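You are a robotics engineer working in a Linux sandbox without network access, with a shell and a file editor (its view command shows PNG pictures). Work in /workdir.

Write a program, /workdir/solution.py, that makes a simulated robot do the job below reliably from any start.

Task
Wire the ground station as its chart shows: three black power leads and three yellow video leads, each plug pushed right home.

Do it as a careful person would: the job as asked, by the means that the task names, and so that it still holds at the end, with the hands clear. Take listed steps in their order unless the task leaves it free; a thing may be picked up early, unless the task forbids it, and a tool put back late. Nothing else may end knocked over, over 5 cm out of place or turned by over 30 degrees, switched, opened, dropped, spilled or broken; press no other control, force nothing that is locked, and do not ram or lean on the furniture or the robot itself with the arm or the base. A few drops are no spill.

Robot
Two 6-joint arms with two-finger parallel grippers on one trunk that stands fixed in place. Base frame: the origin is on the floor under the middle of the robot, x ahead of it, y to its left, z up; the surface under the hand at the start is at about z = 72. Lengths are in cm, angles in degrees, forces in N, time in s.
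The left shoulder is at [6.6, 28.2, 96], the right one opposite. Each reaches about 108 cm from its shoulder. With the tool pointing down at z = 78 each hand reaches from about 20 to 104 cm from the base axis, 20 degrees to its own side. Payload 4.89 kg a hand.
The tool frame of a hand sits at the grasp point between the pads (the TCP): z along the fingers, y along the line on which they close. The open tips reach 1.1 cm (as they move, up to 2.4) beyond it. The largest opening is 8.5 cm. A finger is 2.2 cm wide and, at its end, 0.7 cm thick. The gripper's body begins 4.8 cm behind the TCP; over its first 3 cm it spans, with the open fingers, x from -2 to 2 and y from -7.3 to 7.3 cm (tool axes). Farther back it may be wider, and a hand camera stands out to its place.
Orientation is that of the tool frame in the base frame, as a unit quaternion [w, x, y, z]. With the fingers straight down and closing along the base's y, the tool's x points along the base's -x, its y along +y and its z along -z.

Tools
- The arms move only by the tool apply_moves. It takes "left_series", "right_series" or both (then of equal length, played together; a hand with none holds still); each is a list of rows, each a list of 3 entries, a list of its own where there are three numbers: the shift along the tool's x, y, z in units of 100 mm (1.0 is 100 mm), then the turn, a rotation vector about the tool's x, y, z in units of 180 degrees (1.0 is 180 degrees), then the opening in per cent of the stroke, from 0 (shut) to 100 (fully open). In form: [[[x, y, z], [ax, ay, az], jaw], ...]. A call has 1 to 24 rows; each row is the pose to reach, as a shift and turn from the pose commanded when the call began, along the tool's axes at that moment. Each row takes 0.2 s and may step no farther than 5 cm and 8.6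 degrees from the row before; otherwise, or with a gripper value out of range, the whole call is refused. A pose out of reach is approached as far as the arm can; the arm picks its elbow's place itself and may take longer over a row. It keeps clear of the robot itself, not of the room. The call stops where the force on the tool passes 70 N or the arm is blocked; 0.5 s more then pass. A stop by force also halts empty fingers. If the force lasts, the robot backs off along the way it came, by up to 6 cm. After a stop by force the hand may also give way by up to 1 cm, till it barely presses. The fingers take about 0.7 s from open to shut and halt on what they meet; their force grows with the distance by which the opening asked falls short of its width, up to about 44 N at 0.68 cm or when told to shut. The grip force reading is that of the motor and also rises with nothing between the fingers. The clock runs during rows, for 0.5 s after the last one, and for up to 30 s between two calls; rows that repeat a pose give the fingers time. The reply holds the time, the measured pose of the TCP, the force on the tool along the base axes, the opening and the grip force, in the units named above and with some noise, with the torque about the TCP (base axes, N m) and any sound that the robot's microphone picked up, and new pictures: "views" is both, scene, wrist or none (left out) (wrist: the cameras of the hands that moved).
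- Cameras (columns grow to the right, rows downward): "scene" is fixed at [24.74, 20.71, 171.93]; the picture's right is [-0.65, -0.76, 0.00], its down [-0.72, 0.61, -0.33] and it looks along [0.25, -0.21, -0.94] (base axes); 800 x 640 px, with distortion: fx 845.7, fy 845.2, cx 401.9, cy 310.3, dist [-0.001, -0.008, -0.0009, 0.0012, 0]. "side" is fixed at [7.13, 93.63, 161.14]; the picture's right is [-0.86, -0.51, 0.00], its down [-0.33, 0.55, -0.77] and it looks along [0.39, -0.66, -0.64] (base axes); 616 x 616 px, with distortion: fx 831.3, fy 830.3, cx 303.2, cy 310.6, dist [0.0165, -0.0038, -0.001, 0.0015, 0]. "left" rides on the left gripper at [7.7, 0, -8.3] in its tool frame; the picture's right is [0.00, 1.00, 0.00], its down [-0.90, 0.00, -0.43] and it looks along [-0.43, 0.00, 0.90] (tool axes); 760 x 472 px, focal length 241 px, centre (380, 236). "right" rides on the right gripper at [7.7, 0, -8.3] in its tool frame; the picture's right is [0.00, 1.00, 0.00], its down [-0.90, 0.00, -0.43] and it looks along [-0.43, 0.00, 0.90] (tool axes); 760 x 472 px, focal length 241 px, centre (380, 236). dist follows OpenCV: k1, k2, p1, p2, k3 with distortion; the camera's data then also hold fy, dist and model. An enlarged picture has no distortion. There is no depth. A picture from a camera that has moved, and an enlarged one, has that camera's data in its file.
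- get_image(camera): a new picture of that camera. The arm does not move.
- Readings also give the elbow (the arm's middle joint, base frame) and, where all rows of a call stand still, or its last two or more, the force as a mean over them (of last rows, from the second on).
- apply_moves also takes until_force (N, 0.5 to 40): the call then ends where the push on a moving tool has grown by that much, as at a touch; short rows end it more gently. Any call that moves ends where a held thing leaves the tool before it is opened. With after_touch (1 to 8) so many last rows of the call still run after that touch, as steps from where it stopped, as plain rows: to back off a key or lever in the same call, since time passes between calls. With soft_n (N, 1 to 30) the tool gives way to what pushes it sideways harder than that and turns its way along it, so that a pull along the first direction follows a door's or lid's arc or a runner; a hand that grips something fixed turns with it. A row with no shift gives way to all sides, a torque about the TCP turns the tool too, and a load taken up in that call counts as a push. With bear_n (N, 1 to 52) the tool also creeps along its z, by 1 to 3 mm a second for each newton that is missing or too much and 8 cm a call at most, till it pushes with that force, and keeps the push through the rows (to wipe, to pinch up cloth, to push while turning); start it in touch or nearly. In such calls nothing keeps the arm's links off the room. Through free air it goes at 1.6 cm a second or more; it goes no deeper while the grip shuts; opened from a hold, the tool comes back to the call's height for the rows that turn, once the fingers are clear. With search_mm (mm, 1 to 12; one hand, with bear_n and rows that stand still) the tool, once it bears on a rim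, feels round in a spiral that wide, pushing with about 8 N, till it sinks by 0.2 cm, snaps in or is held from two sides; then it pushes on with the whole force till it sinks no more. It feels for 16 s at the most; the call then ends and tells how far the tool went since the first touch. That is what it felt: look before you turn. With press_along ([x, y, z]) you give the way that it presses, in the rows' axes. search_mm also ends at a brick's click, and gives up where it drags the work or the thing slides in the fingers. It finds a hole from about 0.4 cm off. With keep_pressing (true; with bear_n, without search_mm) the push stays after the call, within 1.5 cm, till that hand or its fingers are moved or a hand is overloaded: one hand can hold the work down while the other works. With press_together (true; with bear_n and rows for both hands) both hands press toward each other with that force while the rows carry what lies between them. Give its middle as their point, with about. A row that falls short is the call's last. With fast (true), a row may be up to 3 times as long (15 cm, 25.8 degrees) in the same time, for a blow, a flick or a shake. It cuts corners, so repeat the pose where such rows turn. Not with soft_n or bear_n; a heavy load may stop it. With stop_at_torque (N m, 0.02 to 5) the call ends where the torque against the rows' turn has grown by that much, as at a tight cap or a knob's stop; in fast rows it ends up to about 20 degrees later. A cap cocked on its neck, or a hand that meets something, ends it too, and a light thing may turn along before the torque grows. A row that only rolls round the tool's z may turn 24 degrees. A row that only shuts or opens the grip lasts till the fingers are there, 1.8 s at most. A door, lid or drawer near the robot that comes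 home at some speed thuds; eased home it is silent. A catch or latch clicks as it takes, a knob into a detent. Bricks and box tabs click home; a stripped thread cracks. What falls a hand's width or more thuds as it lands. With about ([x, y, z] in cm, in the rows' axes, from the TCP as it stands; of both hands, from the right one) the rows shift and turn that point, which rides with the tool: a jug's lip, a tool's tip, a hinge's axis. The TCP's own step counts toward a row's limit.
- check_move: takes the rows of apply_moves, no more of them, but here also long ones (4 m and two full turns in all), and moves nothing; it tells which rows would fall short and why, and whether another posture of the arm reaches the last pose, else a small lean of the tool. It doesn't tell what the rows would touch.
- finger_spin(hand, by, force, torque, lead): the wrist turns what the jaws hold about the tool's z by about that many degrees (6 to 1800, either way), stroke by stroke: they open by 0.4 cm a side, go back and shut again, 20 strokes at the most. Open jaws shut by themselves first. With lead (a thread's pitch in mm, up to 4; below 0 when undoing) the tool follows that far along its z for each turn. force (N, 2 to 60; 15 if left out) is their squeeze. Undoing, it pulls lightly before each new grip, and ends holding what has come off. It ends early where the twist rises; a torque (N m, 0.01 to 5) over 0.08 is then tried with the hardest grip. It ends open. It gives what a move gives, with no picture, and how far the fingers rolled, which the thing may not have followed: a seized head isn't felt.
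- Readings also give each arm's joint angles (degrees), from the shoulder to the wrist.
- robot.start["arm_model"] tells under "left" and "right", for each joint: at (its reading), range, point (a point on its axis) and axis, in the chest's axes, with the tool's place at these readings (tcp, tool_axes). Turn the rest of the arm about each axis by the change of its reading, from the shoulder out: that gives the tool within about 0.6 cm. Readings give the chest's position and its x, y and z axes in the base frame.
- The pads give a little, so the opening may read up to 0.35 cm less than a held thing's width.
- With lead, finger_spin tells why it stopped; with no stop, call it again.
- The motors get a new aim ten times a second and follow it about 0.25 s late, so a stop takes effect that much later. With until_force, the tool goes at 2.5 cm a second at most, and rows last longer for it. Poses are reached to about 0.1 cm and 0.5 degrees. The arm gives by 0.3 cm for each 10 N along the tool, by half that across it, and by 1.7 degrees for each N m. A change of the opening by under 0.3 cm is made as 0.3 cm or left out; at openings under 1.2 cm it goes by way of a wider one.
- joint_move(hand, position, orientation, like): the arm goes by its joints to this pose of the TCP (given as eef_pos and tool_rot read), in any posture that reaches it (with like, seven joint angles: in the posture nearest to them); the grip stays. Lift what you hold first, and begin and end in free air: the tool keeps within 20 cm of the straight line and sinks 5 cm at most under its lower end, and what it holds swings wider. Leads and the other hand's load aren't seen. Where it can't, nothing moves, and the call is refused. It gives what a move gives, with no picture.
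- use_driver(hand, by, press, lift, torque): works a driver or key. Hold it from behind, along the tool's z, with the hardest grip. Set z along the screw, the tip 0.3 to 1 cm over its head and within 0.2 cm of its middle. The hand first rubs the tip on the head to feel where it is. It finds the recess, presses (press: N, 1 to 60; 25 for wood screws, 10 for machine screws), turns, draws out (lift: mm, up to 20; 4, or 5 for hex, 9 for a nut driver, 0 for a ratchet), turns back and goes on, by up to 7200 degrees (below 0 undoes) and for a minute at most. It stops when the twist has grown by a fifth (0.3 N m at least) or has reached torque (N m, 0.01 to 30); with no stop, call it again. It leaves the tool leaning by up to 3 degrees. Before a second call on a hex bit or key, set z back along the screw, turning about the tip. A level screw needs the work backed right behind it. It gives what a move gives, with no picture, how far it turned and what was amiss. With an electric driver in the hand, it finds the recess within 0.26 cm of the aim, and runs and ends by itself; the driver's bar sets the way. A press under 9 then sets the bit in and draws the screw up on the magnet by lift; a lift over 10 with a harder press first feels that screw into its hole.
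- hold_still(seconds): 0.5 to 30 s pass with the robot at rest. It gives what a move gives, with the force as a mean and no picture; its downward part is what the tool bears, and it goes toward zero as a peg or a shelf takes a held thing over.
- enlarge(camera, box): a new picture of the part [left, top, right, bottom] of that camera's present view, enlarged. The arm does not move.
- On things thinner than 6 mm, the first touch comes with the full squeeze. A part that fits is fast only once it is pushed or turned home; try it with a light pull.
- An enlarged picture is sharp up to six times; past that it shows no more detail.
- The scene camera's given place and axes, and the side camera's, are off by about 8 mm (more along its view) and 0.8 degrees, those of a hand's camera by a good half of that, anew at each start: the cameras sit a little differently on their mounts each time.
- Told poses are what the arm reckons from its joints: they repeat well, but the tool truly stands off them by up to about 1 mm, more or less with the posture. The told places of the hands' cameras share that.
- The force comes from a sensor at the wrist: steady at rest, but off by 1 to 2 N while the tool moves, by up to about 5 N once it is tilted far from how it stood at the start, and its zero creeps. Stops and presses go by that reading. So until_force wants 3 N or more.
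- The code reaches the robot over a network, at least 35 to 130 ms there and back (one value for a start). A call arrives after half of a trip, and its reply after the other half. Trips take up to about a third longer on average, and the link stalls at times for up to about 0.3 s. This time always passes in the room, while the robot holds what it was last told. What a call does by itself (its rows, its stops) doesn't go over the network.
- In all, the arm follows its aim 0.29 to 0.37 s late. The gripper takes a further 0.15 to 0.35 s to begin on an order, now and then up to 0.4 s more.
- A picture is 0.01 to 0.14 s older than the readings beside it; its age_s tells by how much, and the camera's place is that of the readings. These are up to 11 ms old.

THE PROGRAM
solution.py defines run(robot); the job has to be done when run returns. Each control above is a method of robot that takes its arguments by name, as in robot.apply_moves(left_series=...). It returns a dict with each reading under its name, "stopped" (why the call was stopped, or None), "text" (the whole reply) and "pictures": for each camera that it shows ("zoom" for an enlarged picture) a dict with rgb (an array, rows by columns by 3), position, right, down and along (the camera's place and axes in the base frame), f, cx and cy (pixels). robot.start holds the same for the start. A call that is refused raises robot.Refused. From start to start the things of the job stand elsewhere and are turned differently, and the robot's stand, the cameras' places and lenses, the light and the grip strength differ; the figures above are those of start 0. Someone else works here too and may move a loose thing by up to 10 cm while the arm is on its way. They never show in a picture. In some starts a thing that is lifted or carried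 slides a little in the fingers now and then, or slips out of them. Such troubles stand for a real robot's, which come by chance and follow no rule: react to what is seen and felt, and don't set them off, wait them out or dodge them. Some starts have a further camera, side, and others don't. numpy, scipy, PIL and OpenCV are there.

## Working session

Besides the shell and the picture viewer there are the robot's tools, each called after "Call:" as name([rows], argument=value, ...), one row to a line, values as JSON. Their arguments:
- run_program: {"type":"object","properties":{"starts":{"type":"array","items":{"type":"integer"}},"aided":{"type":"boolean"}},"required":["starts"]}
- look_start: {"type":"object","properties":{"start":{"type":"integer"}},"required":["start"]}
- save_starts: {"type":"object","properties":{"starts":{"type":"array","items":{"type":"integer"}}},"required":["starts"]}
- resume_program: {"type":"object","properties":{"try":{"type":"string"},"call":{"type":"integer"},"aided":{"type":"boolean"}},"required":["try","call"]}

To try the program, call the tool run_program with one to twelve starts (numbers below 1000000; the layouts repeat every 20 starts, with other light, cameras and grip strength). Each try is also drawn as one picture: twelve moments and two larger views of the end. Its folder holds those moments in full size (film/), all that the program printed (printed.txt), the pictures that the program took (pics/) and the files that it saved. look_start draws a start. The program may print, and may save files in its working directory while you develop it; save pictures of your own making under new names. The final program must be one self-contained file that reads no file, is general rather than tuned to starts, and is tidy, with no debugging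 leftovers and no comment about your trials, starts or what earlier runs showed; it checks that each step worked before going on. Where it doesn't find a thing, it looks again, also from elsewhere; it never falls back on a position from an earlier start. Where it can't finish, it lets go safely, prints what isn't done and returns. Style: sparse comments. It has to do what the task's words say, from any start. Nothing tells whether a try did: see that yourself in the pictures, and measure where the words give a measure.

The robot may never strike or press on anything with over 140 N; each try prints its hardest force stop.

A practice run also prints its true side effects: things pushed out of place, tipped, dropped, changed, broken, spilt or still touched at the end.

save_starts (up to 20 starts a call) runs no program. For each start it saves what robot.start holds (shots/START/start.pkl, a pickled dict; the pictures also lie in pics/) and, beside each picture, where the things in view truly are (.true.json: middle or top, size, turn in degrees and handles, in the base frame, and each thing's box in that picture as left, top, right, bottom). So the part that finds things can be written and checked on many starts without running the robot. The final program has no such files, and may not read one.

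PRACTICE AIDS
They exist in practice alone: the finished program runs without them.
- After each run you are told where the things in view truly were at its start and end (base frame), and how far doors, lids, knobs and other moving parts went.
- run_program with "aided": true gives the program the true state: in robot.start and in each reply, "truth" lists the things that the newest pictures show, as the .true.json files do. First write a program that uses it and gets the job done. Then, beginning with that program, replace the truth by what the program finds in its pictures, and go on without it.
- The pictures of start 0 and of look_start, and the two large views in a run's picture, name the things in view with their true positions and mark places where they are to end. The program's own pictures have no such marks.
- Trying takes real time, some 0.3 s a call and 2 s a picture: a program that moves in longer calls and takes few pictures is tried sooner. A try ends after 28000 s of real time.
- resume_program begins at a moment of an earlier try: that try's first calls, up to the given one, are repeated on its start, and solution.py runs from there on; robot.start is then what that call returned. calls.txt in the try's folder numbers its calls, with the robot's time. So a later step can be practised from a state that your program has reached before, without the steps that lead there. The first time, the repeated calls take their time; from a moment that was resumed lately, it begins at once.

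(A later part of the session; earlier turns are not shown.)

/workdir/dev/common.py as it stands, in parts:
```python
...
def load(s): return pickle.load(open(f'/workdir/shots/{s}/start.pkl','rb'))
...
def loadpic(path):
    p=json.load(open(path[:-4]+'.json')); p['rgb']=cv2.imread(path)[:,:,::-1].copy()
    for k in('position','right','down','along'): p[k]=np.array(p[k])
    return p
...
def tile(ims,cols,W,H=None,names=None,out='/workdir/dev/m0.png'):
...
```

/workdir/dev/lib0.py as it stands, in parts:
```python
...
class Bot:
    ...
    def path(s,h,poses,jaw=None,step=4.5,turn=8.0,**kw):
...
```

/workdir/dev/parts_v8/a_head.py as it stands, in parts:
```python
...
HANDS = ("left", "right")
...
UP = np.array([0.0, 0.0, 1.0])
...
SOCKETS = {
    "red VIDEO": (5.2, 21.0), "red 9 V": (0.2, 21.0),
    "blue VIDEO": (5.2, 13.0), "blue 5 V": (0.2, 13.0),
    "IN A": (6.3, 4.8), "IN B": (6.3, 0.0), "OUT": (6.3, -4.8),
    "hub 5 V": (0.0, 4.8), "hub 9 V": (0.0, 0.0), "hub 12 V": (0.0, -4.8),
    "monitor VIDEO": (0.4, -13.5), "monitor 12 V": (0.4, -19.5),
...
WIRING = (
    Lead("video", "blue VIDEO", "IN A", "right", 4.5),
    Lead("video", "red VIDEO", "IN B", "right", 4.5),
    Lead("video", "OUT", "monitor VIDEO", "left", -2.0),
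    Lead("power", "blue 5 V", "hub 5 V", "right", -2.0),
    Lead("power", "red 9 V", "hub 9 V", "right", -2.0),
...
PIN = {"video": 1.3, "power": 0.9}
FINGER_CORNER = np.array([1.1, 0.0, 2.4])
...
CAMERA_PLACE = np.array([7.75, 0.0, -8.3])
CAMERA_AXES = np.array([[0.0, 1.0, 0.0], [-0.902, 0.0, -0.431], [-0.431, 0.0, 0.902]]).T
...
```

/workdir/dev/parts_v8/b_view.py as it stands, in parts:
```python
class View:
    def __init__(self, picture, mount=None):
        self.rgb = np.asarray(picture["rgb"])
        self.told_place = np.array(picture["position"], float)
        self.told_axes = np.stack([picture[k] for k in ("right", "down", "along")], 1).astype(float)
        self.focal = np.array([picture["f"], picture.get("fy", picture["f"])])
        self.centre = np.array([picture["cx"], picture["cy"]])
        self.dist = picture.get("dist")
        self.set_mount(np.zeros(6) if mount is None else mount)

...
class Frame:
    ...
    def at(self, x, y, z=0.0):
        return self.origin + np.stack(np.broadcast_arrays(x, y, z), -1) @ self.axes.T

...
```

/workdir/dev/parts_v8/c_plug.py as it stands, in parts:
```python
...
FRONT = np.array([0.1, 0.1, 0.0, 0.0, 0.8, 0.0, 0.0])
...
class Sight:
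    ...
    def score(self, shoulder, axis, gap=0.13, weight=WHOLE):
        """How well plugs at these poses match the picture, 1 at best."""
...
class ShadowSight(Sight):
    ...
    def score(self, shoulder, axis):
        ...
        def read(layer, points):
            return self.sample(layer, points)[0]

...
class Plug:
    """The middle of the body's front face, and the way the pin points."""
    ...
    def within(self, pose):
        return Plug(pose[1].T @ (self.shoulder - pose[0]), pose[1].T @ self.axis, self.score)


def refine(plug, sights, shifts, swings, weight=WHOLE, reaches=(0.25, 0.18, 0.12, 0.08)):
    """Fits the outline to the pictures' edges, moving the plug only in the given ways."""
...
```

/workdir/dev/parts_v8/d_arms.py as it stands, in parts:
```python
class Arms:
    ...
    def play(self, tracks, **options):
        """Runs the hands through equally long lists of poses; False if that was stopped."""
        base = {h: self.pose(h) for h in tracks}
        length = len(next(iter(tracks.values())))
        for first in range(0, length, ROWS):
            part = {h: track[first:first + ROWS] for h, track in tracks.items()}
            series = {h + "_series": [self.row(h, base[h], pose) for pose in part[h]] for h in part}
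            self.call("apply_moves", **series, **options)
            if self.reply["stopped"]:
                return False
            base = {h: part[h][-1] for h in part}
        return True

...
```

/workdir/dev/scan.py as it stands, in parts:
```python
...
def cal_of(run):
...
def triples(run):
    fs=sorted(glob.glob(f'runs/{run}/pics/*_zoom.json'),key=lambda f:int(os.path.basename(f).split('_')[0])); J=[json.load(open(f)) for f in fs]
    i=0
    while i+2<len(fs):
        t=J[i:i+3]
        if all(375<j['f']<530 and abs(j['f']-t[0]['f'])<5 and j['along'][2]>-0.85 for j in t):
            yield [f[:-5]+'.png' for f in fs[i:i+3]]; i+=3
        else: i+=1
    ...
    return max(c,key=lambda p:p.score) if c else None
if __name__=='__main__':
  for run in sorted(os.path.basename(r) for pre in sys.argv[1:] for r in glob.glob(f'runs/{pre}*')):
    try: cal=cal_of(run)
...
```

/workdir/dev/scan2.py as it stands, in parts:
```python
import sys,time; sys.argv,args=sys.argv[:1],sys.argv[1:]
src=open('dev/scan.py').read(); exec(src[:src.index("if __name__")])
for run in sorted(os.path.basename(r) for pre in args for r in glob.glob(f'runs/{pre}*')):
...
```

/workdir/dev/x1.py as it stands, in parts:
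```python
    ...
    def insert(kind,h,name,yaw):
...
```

View /workdir/dev/m0.png

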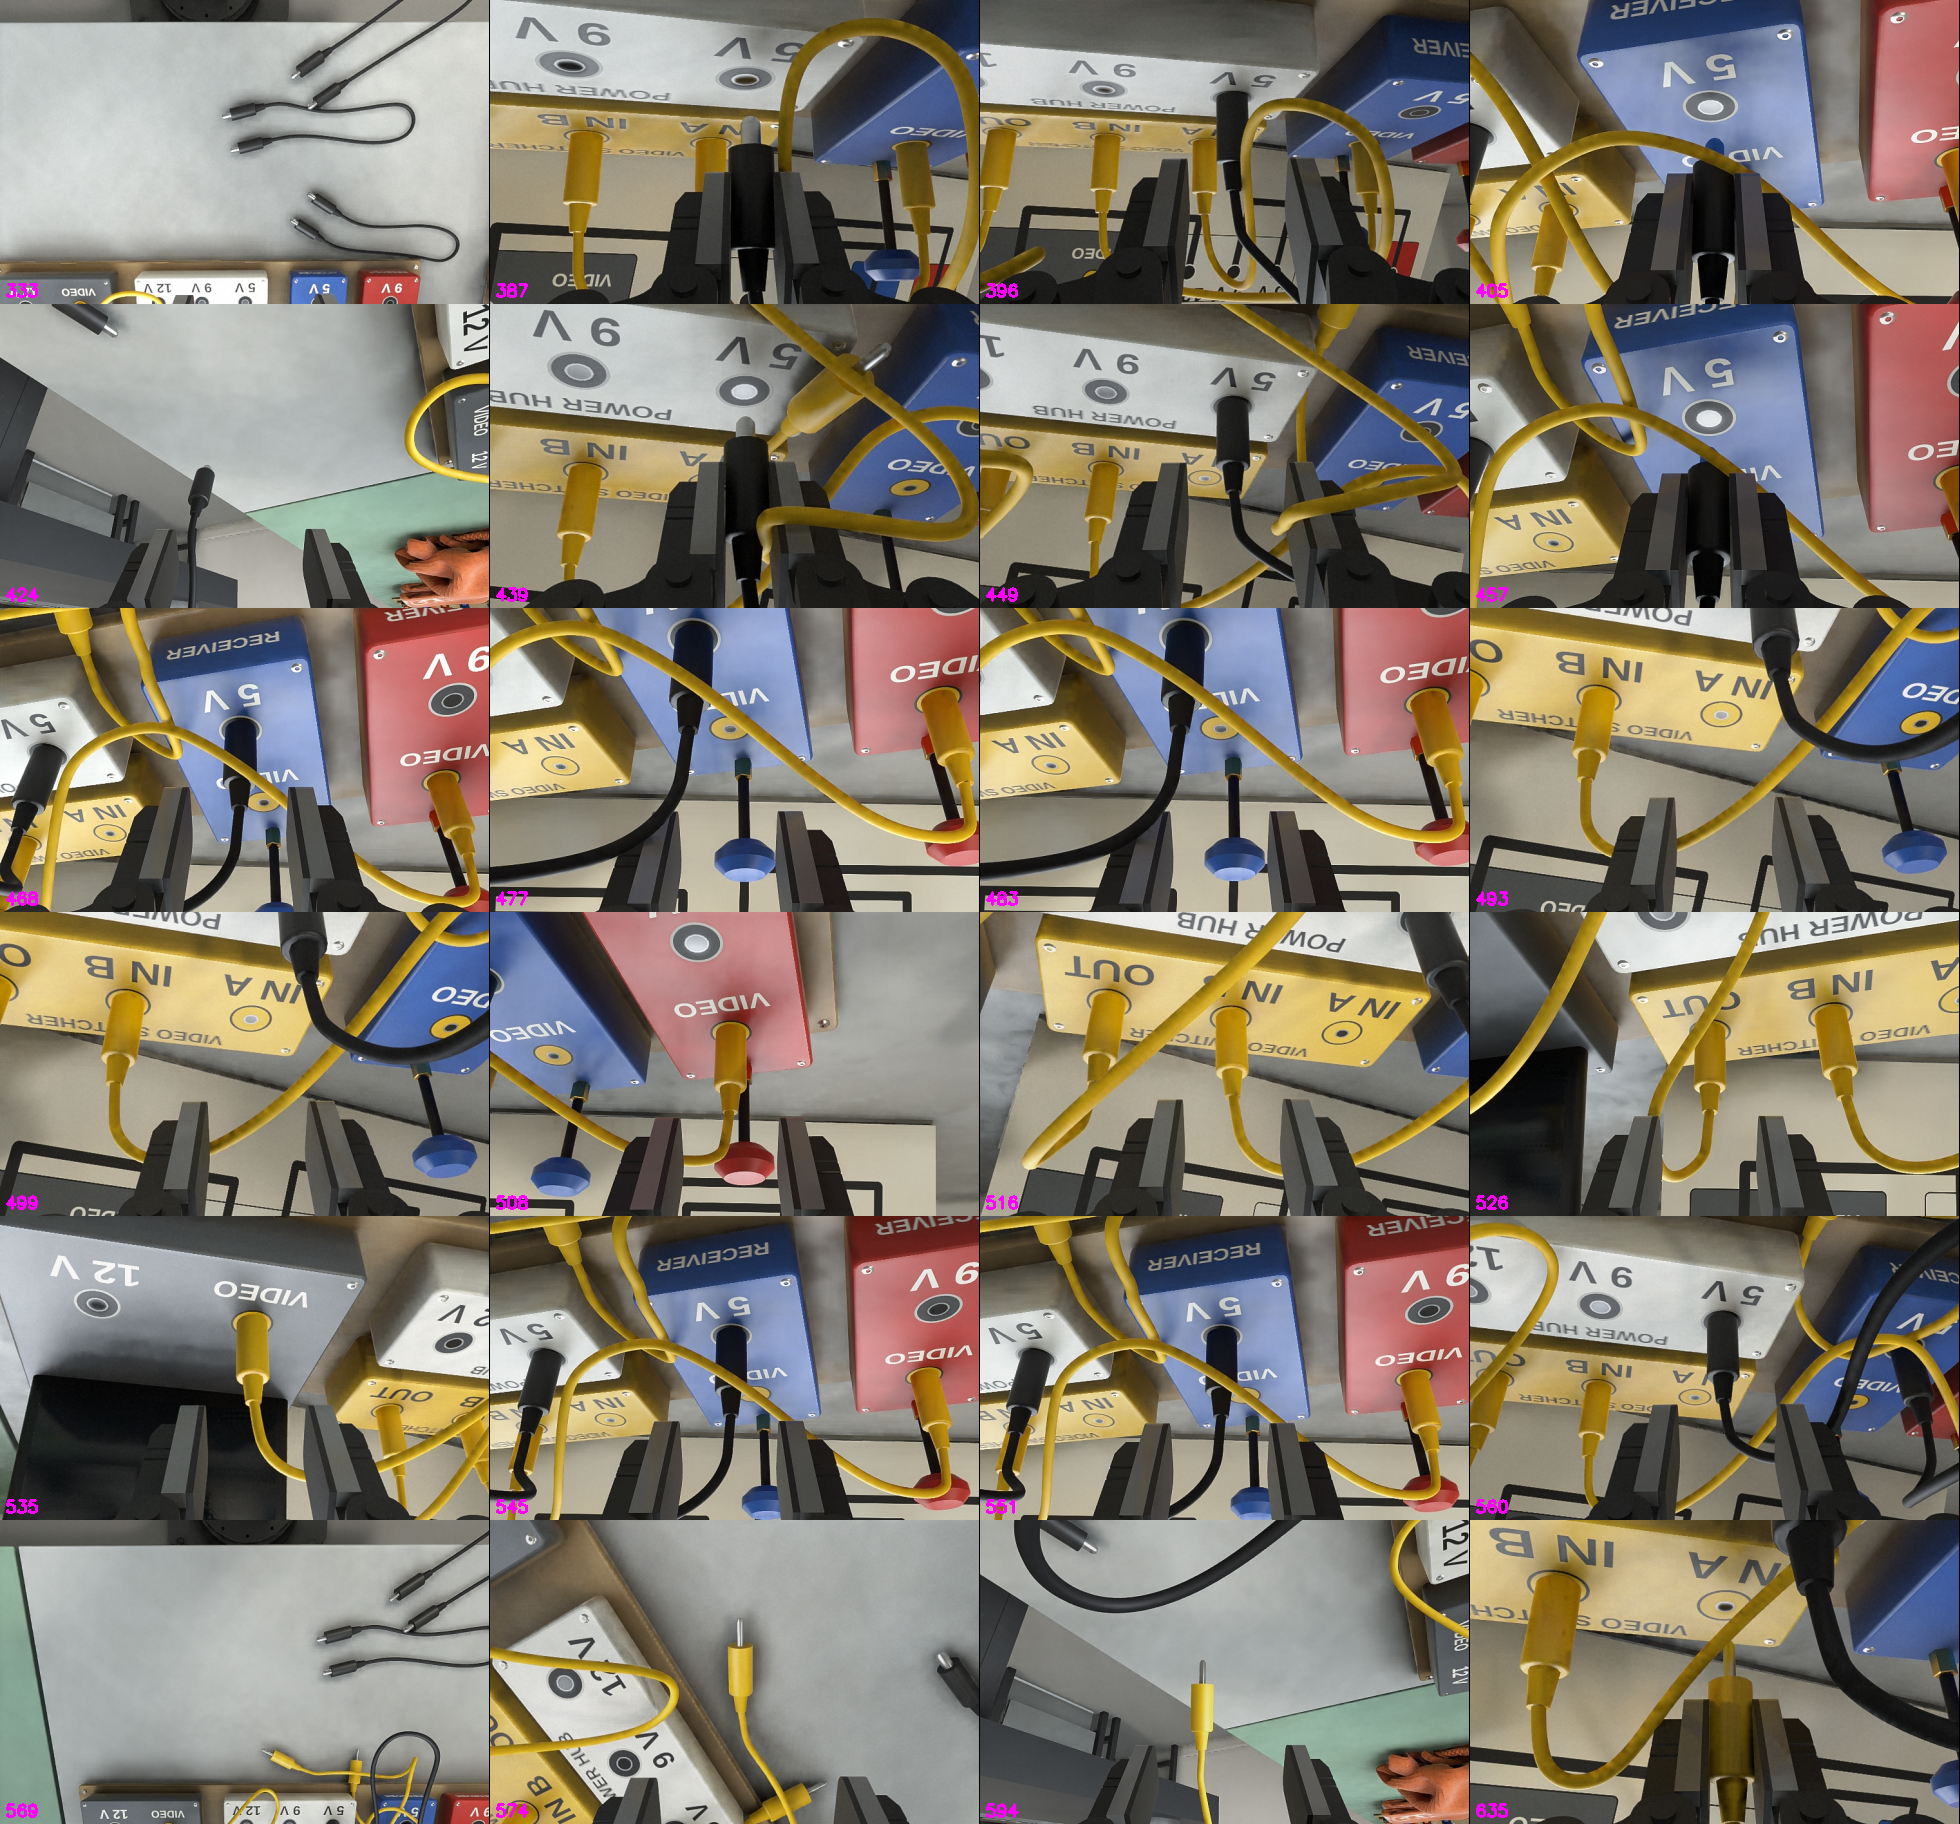

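View /workdir/dev/m1.png

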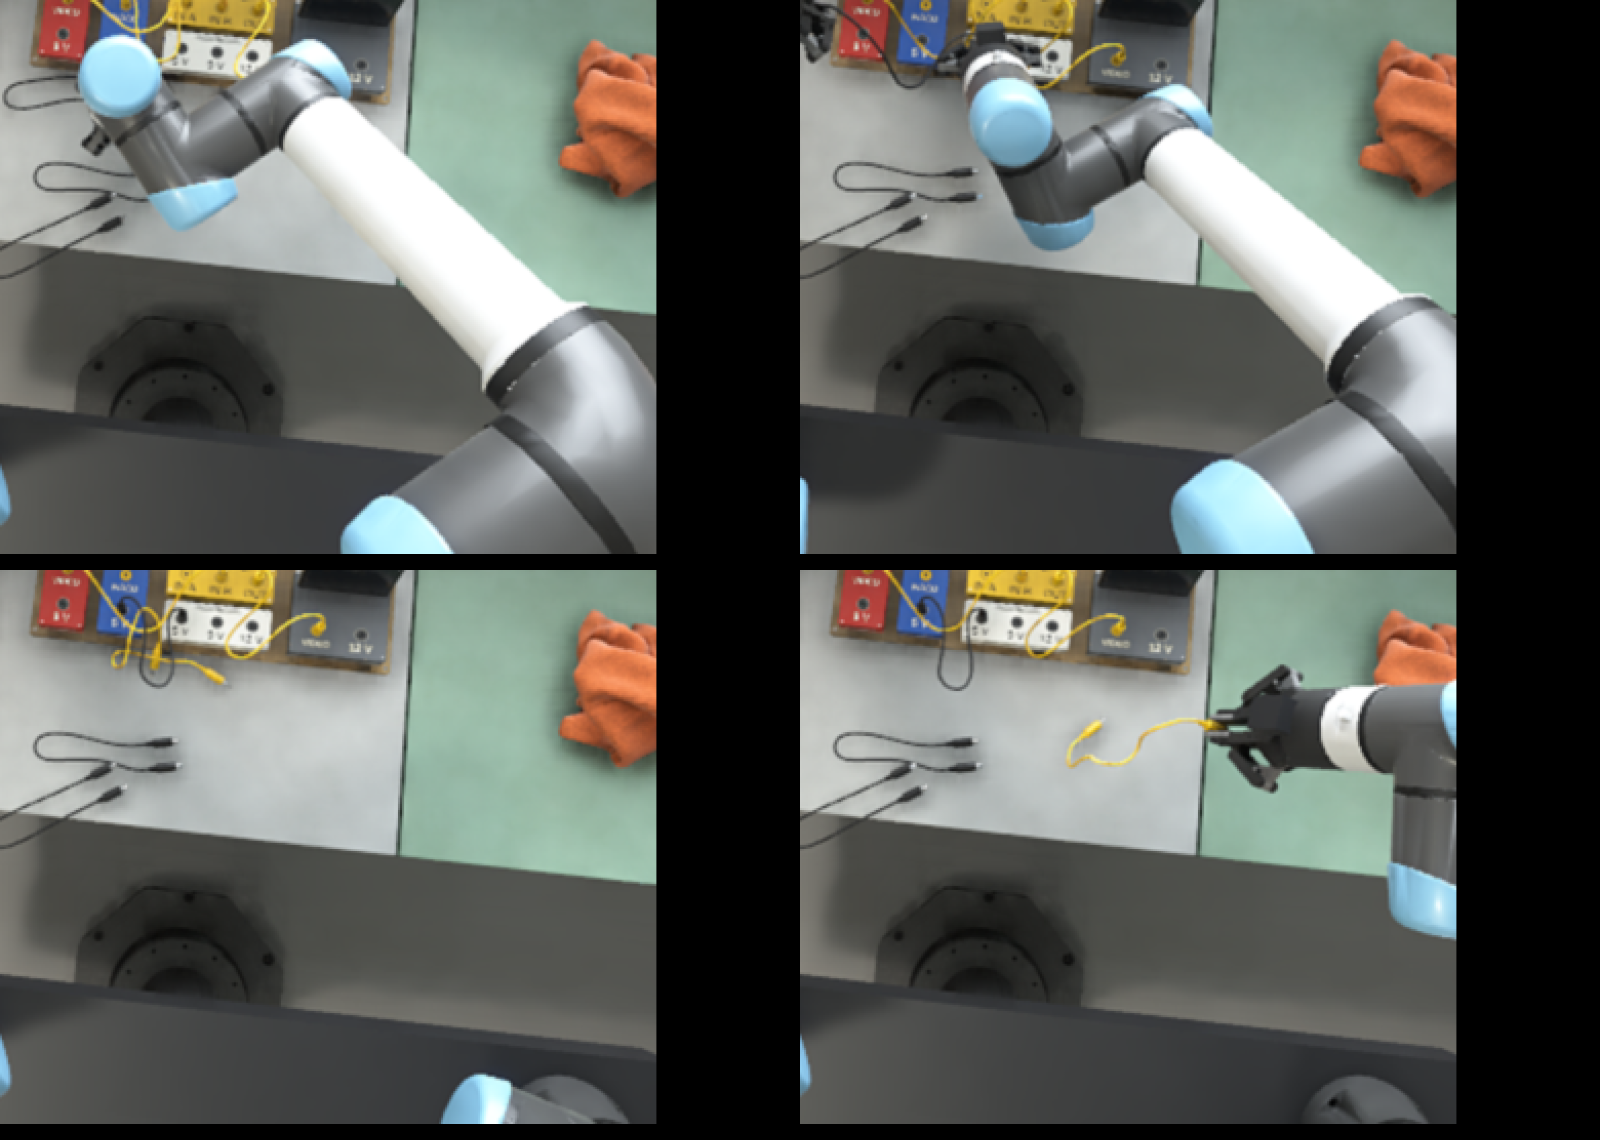

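```bash
cd /workdir && cat > dev/seatscan.py <<'E'
import sys; sys.argv,args=sys.argv[:1],sys.argv[1:]
src=open('dev/scan.py').read(); exec(src[:src.index("if __name__")])
KIND={n:l.kind for l in WIRING for n in (l.left,l.right)}; HAND={getattr(l,h):h for l in WIRING for h in HANDS}
def seats(run):
    cal=cal_of(run)
    for f in sorted(glob.glob(f'runs/{run}/pics/*_zoom.json'),key=lambda f:int(os.path.basename(f).split('_')[0])):
        j=json.load(open(f))
        if not 765<j['f']<780: continue
        p=loadpic(f[:-5]+'.png'); ca=np.stack([p[k] for k in('right','down','along')],1); A=ca@np.linalg.inv(CAMERA_AXES); pose=(p['position']-A@CAMERA_PLACE,A)
        tip=pose[0]+A[:,2]*1.88
        name=min(SOCKETS,key=lambda n:np.linalg.norm((Frame(*cal['boards'][HAND[n]]).at(*SOCKETS[n])-tip)[:2])); h=HAND[name]
        yield f[-13:-10],name,View(p,cal['mount'][h]),pose,Frame(*cal['boards'][h]).at(*SOCKETS[name])
def measure(view,pose,socket,kind):
    plug,sight=Plug(socket+UP*(PIN[kind]+1.2),-UP),Sight(view,kind); p0=plug
    slides=np.arange(-1.0,1.5,0.05)
    scores=sight.score(plug.shoulder+slides[:,None]*plug.axis,plug.axis,0.1,FRONT)
    plug=refine(Plug(plug.at(slides[np.argmax(scores)]),plug.axis),[sight],[plug.axis,pose[1][:,1]],[],FRONT,(0.12,0.08))
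    pr=lambda p:(lambda q:(q.shoulder-FINGER_CORNER)@q.axis)(p.within(pose))
    return pr(p0),pr(plug),plug.score,scores[19:22].max()
if __name__=='__main__':
  for run in sorted(os.path.basename(r) for pre in args for r in glob.glob(f'runs/{pre}*')):
    for n,name,view,pose,socket in seats(run):
        print(run,n,name.replace(' ','_'),'before %.2f now %.2f score %.2f stay %.2f'%measure(view,pose,socket,KIND[name]),flush=True)
E
python dev/seatscan.py 037_start270872 037_start246907; (nohup python dev/seatscan.py 037 033 032 028 027 025 > dev/seat1.txt 2>&1 &)
```

```text
037_start246907 109 IN_A before 0.49 now 0.78 score 0.97 stay 0.18
037_start246907 132 blue_VIDEO before 0.54 now 0.56 score 0.93 stay 0.89
037_start246907 211 IN_B before 0.55 now 0.67 score 0.95 stay 0.93
037_start246907 229 red_VIDEO before 0.48 now 0.55 score 0.83 stay 0.79
037_start246907 301 OUT before 0.62 now 0.54 score 0.88 stay 0.82
037_start246907 319 monitor_VIDEO before 0.43 now 0.61 score 0.99 stay 0.68
037_start246907 393 hub_5_V before 0.55 now 0.62 score 0.99 stay 0.99
037_start246907 411 blue_5_V before 0.52 now 0.48 score 0.98 stay 0.98
037_start246907 489 hub_9_V before 0.55 now 0.54 score 0.99 stay 0.99
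037_start246907 507 red_9_V before 0.44 now 0.46 score 0.99 stay 0.99
037_start246907 579 hub_12_V before 0.47 now 0.47 score 0.95 stay 0.93
037_start246907 591 hub_12_V before 0.60 now 1.15 score 0.20 stay 0.14
037_start246907 600 hub_12_V before 0.54 now 1.13 score 0.20 stay 0.18
037_start246907 608 hub_12_V before 0.59 now 1.14 score 0.20 stay 0.16
037_start246907 646 hub_12_V before 0.45 now 0.54 score 0.99 stay 0.98
037_start246907 663 monitor_12_V before 0.54 now 0.67 score 0.76 stay 0.20
037_start246907 865 hub_5_V before 0.52 now 0.64 score 0.93 stay 0.93
037_start246907 881 blue_5_V before 0.44 now 0.67 score 0.62 stay 0.50
037_start270872 108 IN_A before 0.47 now 0.53 score 0.97 stay 0.96
037_start270872 127 blue_VIDEO before 0.43 now 0.39 score 0.81 stay 0.97
037_start270872 206 IN_B before 0.64 now 0.51 score 0.97 stay 0.51
037_start270872 225 red_VIDEO before 0.43 now 0.48 score 0.96 stay 0.96
037_start270872 299 OUT before 0.59 now 0.55 score 0.93 stay 0.89
037_start270872 316 monitor_VIDEO before 0.51 now 0.51 score 0.99 stay 0.94
037_start270872 387 hub_5_V before 0.57 now 0.57 score 0.99 stay 0.92
037_start270872 405 blue_5_V before 0.42 now 0.22 score 0.92 stay 0.59
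037_start270872 439 hub_5_V before 0.45 now 0.81 score 0.95 stay 0.42
037_start270872 457 blue_5_V before 0.48 now 0.32 score 0.95 stay 0.63
037_start270872 635 IN_A before 0.53 now 0.51 score 0.96 stay 0.89
037_start270872 653 blue_VIDEO before 0.58 now 0.54 score 0.99 stay 0.46
037_start270872 727 hub_9_V before 0.52 now 0.53 score 0.99 stay 0.98
037_start270872 743 red_9_V before 0.42 now 0.66 score 0.99 stay 0.63
037_start270872 813 hub_12_V before 0.47 now 0.51 score 0.99 stay 0.94
037_start270872 831 monitor_12_V before 0.67 now 0.69 score 0.81 stay 0.80
```

View /workdir/runs/037_start246907/film.png

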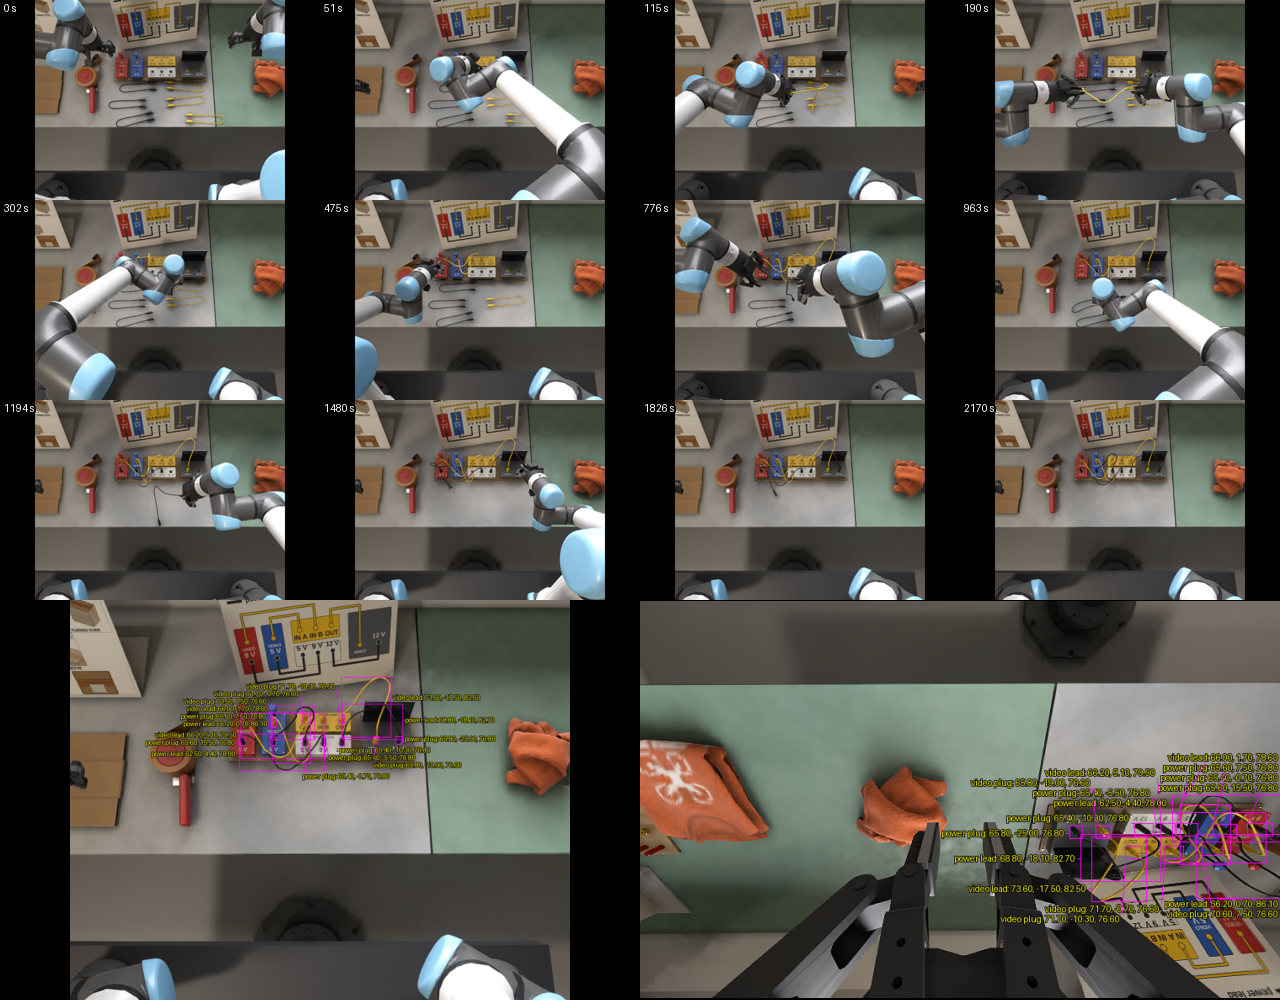

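```bash
cd /workdir && cat > dev/zl.py <<'E'
import glob,json,os,sys
d=glob.glob(f'/workdir/runs/{sys.argv[1]}')[0]+'/'
calls=[l.split() for l in open(d+'calls.txt')]
enl=[c for c in calls if c[-1]=='enlarge']
fs=sorted(glob.glob(d+'pics/*_zoom.json'),key=lambda f:int(os.path.basename(f).split('_')[0]))
for c,f in zip(enl,fs):
    j=json.load(open(f))
    if int(sys.argv[2])<=int(c[0])<=int(sys.argv[3]): print(c[0],c[1],os.path.basename(f)[:3],round(j['f']),[round(v) for v in j['position']],end=' | ')
E
python dev/zl.py 037_start246907 420 840
```

```text
420 1042.1 474 525 [59, -15, 90] | 422 1044.0 476 527 [50, -17, 90] | 424 1046.0 478 527 [42, -15, 90] | 426 1050.7 480 965 [43, -11, 84] | 429 1053.3 483 965 [43, -11, 84] | 435 1066.2 489 771 [53, -8, 81] | 444 1081.7 499 725 [49, -9, 82] | 452 1110.4 507 770 [54, 18, 83] | 461 1126.2 516 722 [51, 19, 84] | 468 1154.6 524 483 [51, 0, 107] | 471 1164.7 527 722 [46, -7, 95] | 490 1232.3 547 527 [59, 15, 90] | 492 1234.2 549 527 [50, 17, 90] | 494 1236.2 551 527 [42, 15, 90] | 496 1240.5 553 965 [43, 11, 83] | 499 1247.2 556 965 [44, 11, 83] | 506 1263.2 564 526 [59, -15, 90] | 508 1265.1 566 526 [50, -17, 90] | 510 1267.0 568 525 [42, -15, 90] | 512 1271.5 570 965 [44, -10, 85] | 515 1274.2 573 965 [45, -10, 85] | 521 1287.2 579 770 [54, -8, 83] | 533 1322.2 591 771 [53, -8, 83] | 541 1338.7 600 774 [53, -8, 83] | 549 1355.0 608 770 [54, -8, 83] | 563 1389.9 622 526 [59, 15, 90] | 565 1391.8 624 526 [50, 17, 90] | 567 1393.8 626 525 [42, 15, 90] | 571 1410.9 631 527 [53, 15, 98] | 573 1412.9 633 526 [47, 16, 96] | 575 1415.0 635 527 [40, 14, 95] | 577 1420.4 637 965 [43, 10, 90] | 580 1422.9 640 965 [43, 10, 90] | 586 1438.2 646 770 [56, -8, 87] | 594 1452.8 654 721 [54, -8, 88] | 602 1481.3 663 770 [53, -28, 81] | 611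 1497.2 672 721 [50, -28, 82] | 619 1525.4 680 725 [56, 10, 87] | 628 1556.2 689 725 [57, -4, 87] | 636 1585.2 698 722 [56, 18, 87] | 642 1600.9 704 725 [56, 18, 87] | 650 1629.3 712 722 [57, -8, 87] | 659 1661.7 722 725 [58, -7, 87] | 668 1691.8 731 725 [51, -22, 87] | 677 1719.5 740 722 [51, 10, 87] | 683 1734.8 747 722 [51, 10, 87] | 692 1764.9 756 721 [51, -4, 87] | 698 1780.2 762 725 [51, -4, 87] | 706 1808.9 770 725 [51, 18, 87] | 714 1836.7 779 722 [51, -8, 87] | 723 1869.0 788 721 [51, -7, 87] | 731 1898.0 796 721 [51, -28, 87] | 738 1925.0 804 483 [51, 0, 107] | 740 1928.4 806 725 [47, 5, 95] | 758 1995.0 824 526 [59, 15, 90] | 760 1996.9 826 527 [50, 17, 90] | 762 1998.8 828 525 [42, 15, 90] | 766 2015.3 832 525 [62, 14, 96] | 768 2017.3 834 525 [57, 17, 97] | 770 2019.2 836 527 [47, 18, 97] | 772 2024.1 838 965 [47, 12, 91] | 775 2026.7 842 965 [47, 12, 91] | 783 2046.2 850 525 [59, -15, 90] | 785 2048.2 852 526 [50, -17, 90] | 787 2050.2 854 525 [42, -15, 90] | 789 2054.9 856 965 [40, -10, 84] | 792 2057.7 859 965 [40, -10, 84] | 798 2070.6 865 770 [53, -3, 83] | 806 2087.4 873 721 [51, -4, 85] | 814 2116.4 881 774 [53, 10, 82] | 823 2132.8 890 722 [50, 11, 83] | 829 2150.5 897 722 [51, 11, 87] | 
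```

```bash
cd /workdir && python - <<'E'
import sys; sys.path.insert(0,'dev')
from common import *
d='runs/037_start246907/'
sel=['516','524','579','591','608','622','631','640','646','654','663','680','740','756','804','806']
ims=[cv2.imread(d+f'pics/{s}_zoom.png')[:,:,::-1] for s in sel]
tile(ims,4,490,304,names=sel)
E
sed -n 521,572p runs/037_start246907/calls.txt | sed 's/apply_moves/m/' | tr '\n' ';'
```

```text
521 1287.2 s enlarge;522 1293.8 s m;523 1294.9 s m;524 1296.0 s m;525 1297.2 s m;526 1298.3 s m;527 1299.4 s m;528 1316.7 s m;529 1318.6 s m;530 1319.4 s m;531 1321.3 s m;532 1322.2 s m;533 1322.2 s enlarge;534 1330.6 s m;535 1332.0 s m;536 1333.1 s m;537 1335.0 s m;538 1335.9 s m;539 1337.7 s m;540 1338.6 s m;541 1338.7 s enlarge;542 1346.9 s m;543 1348.4 s m;544 1349.5 s m;545 1351.3 s m;546 1352.2 s m;547 1354.1 s m;548 1355.0 s m;549 1355.0 s enlarge;550 1363.3 s m;551 1364.8 s m;552 1365.9 s m;553 1367.8 s m;554 1368.7 s m;555 1370.5 s m;556 1372.1 s hold_still;557 1377.5 s m;558 1381.0 s m;559 1382.5 s m;560 1383.6 s m;561 1386.3 s m;562 1389.8 s hold_still;563 1389.9 s enlarge;564 1391.8 s m;565 1391.8 s enlarge;566 1393.7 s m;567 1393.8 s enlarge;568 1404.0 s m;569 1407.3 s m;570 1410.8 s hold_still;571 1410.9 s enlarge;572 1412.8 s m;
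```

View /workdir/dev/m0.png

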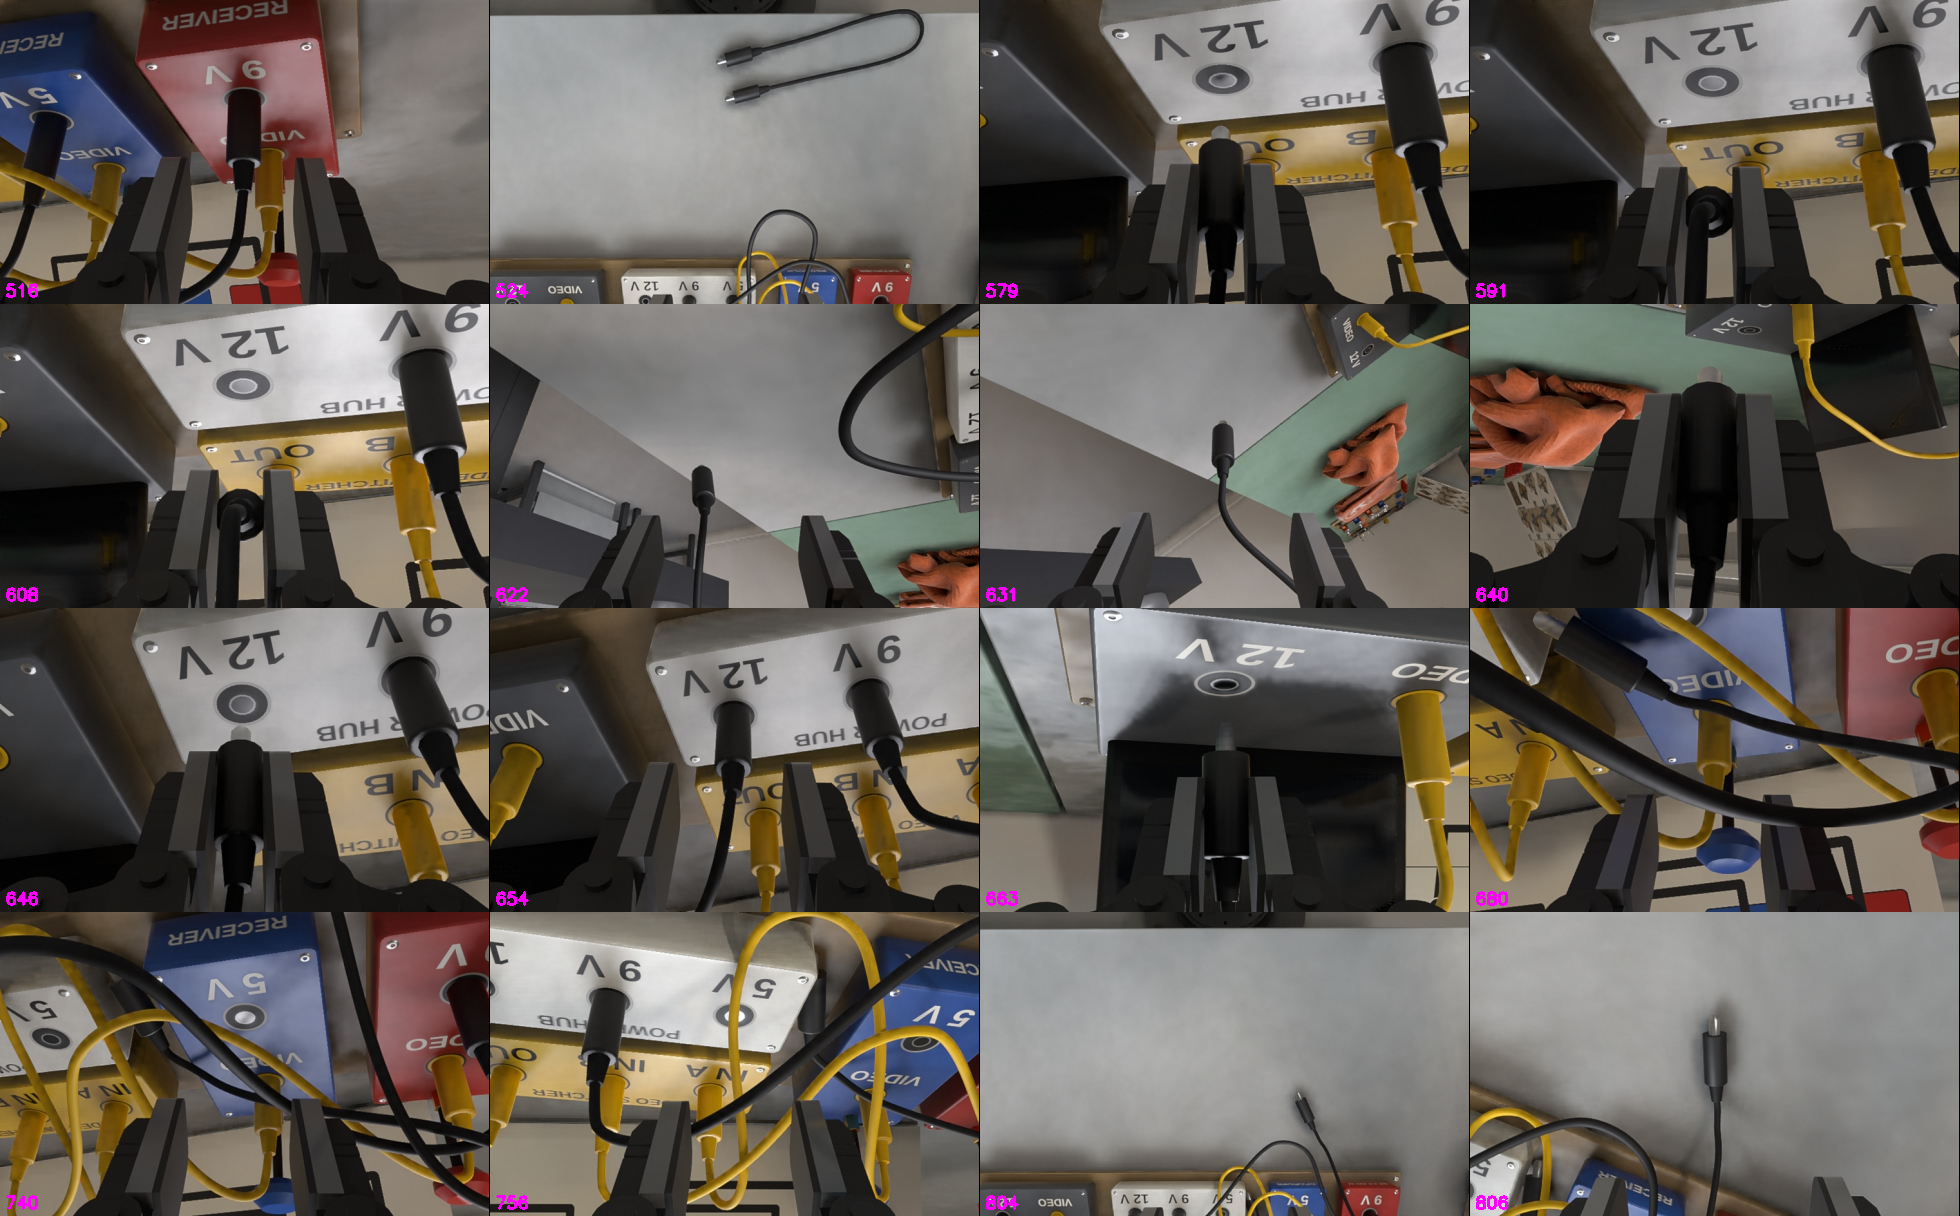

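```bash
cd /workdir && python - <<'E'
import sys; sys.path.insert(0,'dev')
from common import *
d='runs/037_start246907/'
sel=['547','549','551','622','624','626','631','633','635']
ims=[cv2.imread(d+f'pics/{s}_zoom.png')[:,:,::-1] for s in sel]
ims+=[cv2.imread(d+f'film/{s}.png')[140:400,240:660,::-1] for s in ('08_1194s','09_1480s','10_1826s')]
tile(ims,3,560,348,names=sel+['1194','1480','1826'])
E
wc -l dev/seat1.txt; awk '$7-$5<-0.15 && $9>0.8' dev/seat1.txt; echo; awk '$9<0.45' dev/seat1.txt
```

```text
758 dev/seat1.txt
025_start105 115 IN_A before 0.50 now 0.25 score 0.94 stay 0.31
027_start212 385 blue_5_V before 0.48 now 0.27 score 0.94 stay 0.60
028_start90545 529 red_9_V before 0.52 now 0.37 score 1.00 stay 0.61
032_start13333 404 blue_5_V before 0.50 now 0.35 score 0.98 stay 0.69
032_start7702 328 monitor_VIDEO before 0.79 now 0.45 score 0.81 stay 0.15
032_start7702 400 monitor_VIDEO before 0.96 now 0.57 score 0.82 stay 0.16
032_start8845 637 hub_12_V before 0.42 now 0.26 score 1.00 stay 0.36
032_start8845 649 hub_12_V before 0.28 now 0.11 score 1.00 stay 0.32

027_start226 566 monitor_12_V before 0.49 now 1.89 score 0.23 stay 0.49
032_start9100 631 monitor_12_V before 0.53 now 2.13 score 0.15 stay 0.40
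```

View /workdir/dev/m0.png

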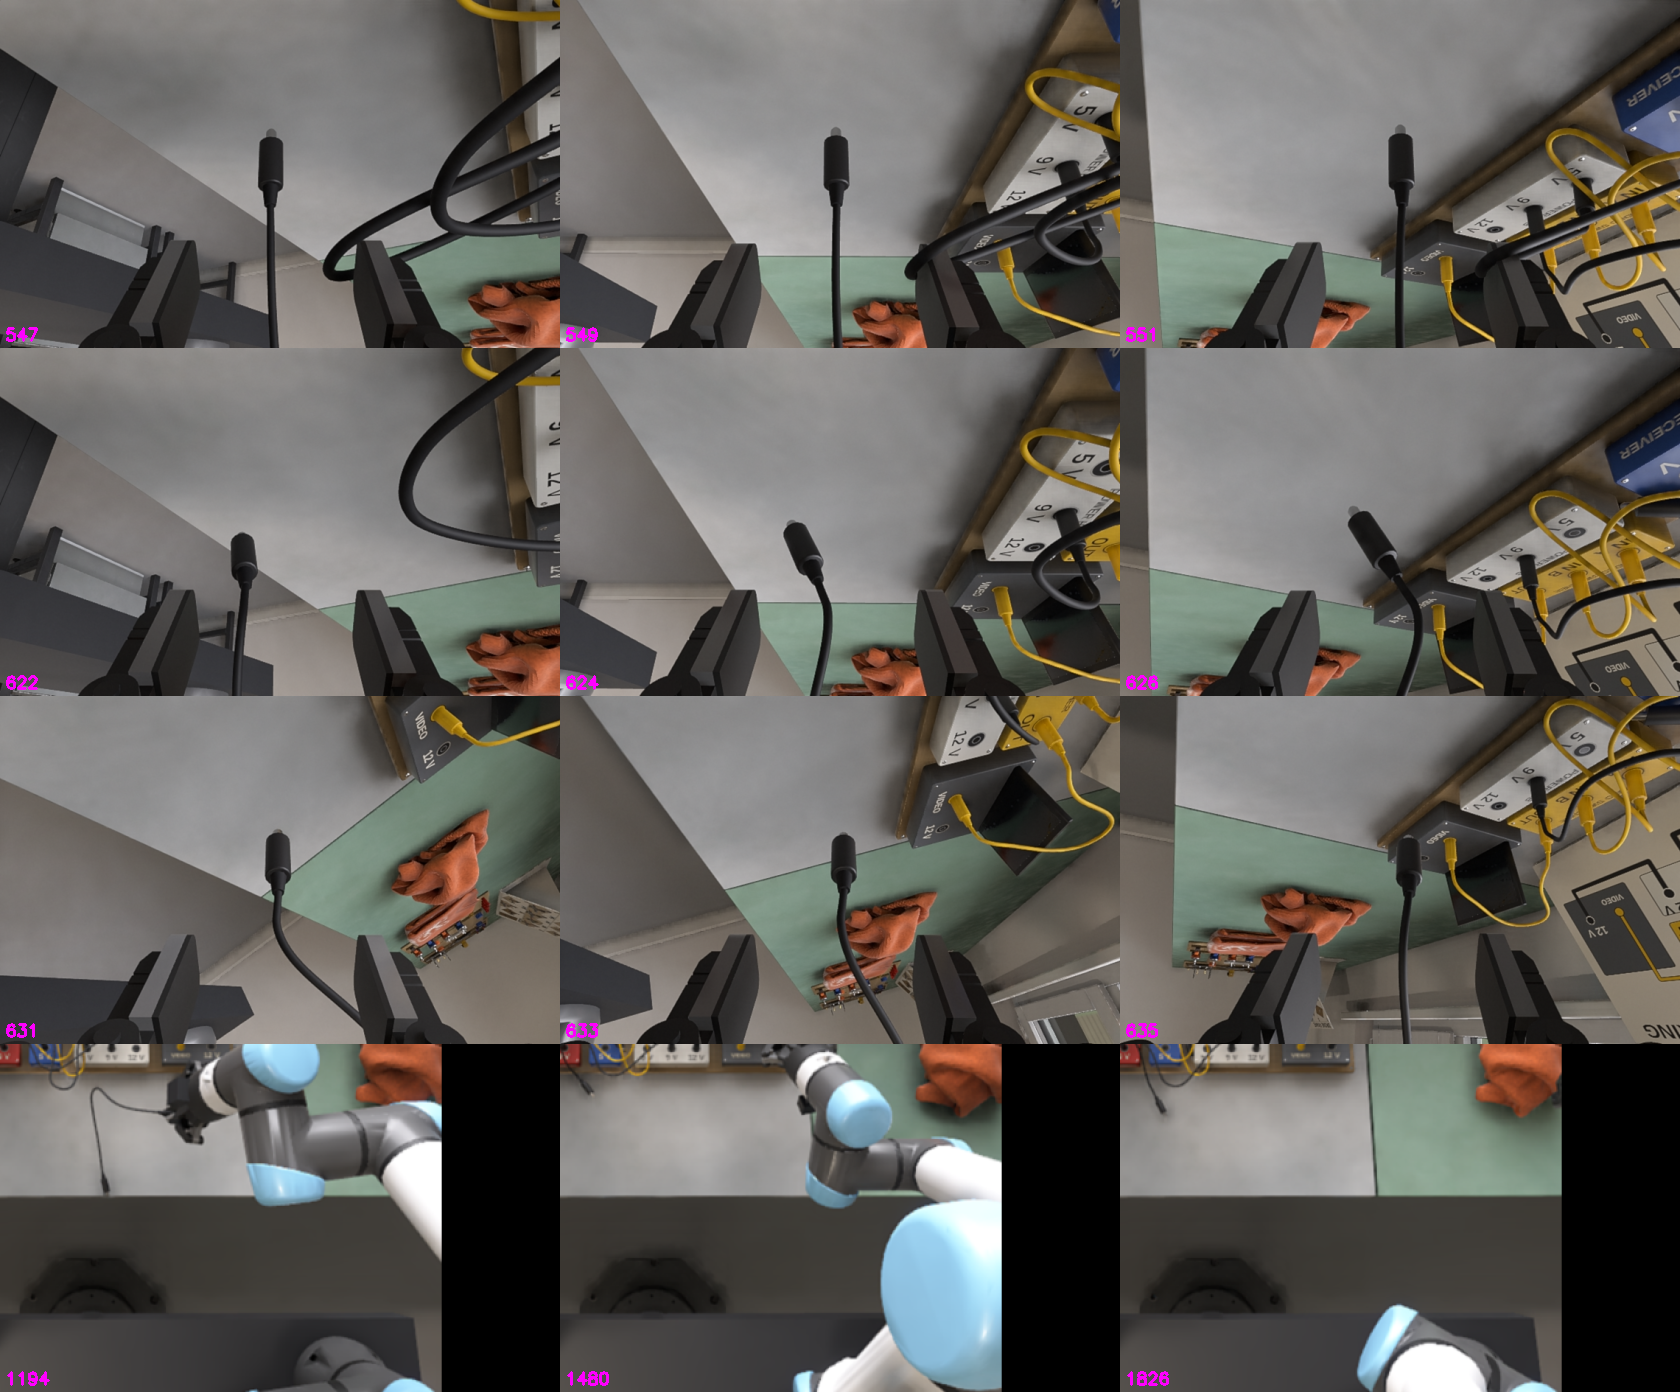

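```bash
cd /workdir && python - <<'E'
import sys; sys.path.insert(0,'dev')
from common import *
d='runs/037_start246907/'
sel=['553','556','564','566','568','570']
ims=[cv2.imread(d+f'pics/{s}_zoom.png')[:,:,::-1] for s in sel]
tile(ims,3,640,398,names=sel)
E
sed -n 486,521p runs/037_start246907/calls.txt | sed 's/apply_moves/m/' | tr '\n' ';'
```

```text
486 1222.8 s m;487 1227.6 s m;488 1228.7 s m;489 1232.2 s hold_still;490 1232.3 s enlarge;491 1234.2 s m;492 1234.2 s enlarge;493 1236.1 s m;494 1236.2 s enlarge;495 1240.5 s m;496 1240.5 s enlarge;497 1241.4 s m;498 1247.1 s m;499 1247.2 s enlarge;500 1250.9 s m;501 1254.3 s m;502 1255.8 s m;503 1256.9 s m;504 1259.6 s m;505 1263.1 s hold_still;506 1263.2 s enlarge;507 1265.1 s m;508 1265.1 s enlarge;509 1267.0 s m;510 1267.0 s enlarge;511 1271.4 s m;512 1271.5 s enlarge;513 1272.4 s m;514 1274.1 s m;515 1274.2 s enlarge;516 1279.7 s m;517 1281.0 s m;518 1284.2 s m;519 1285.7 s m;520 1287.2 s m;521 1287.2 s enlarge;
```

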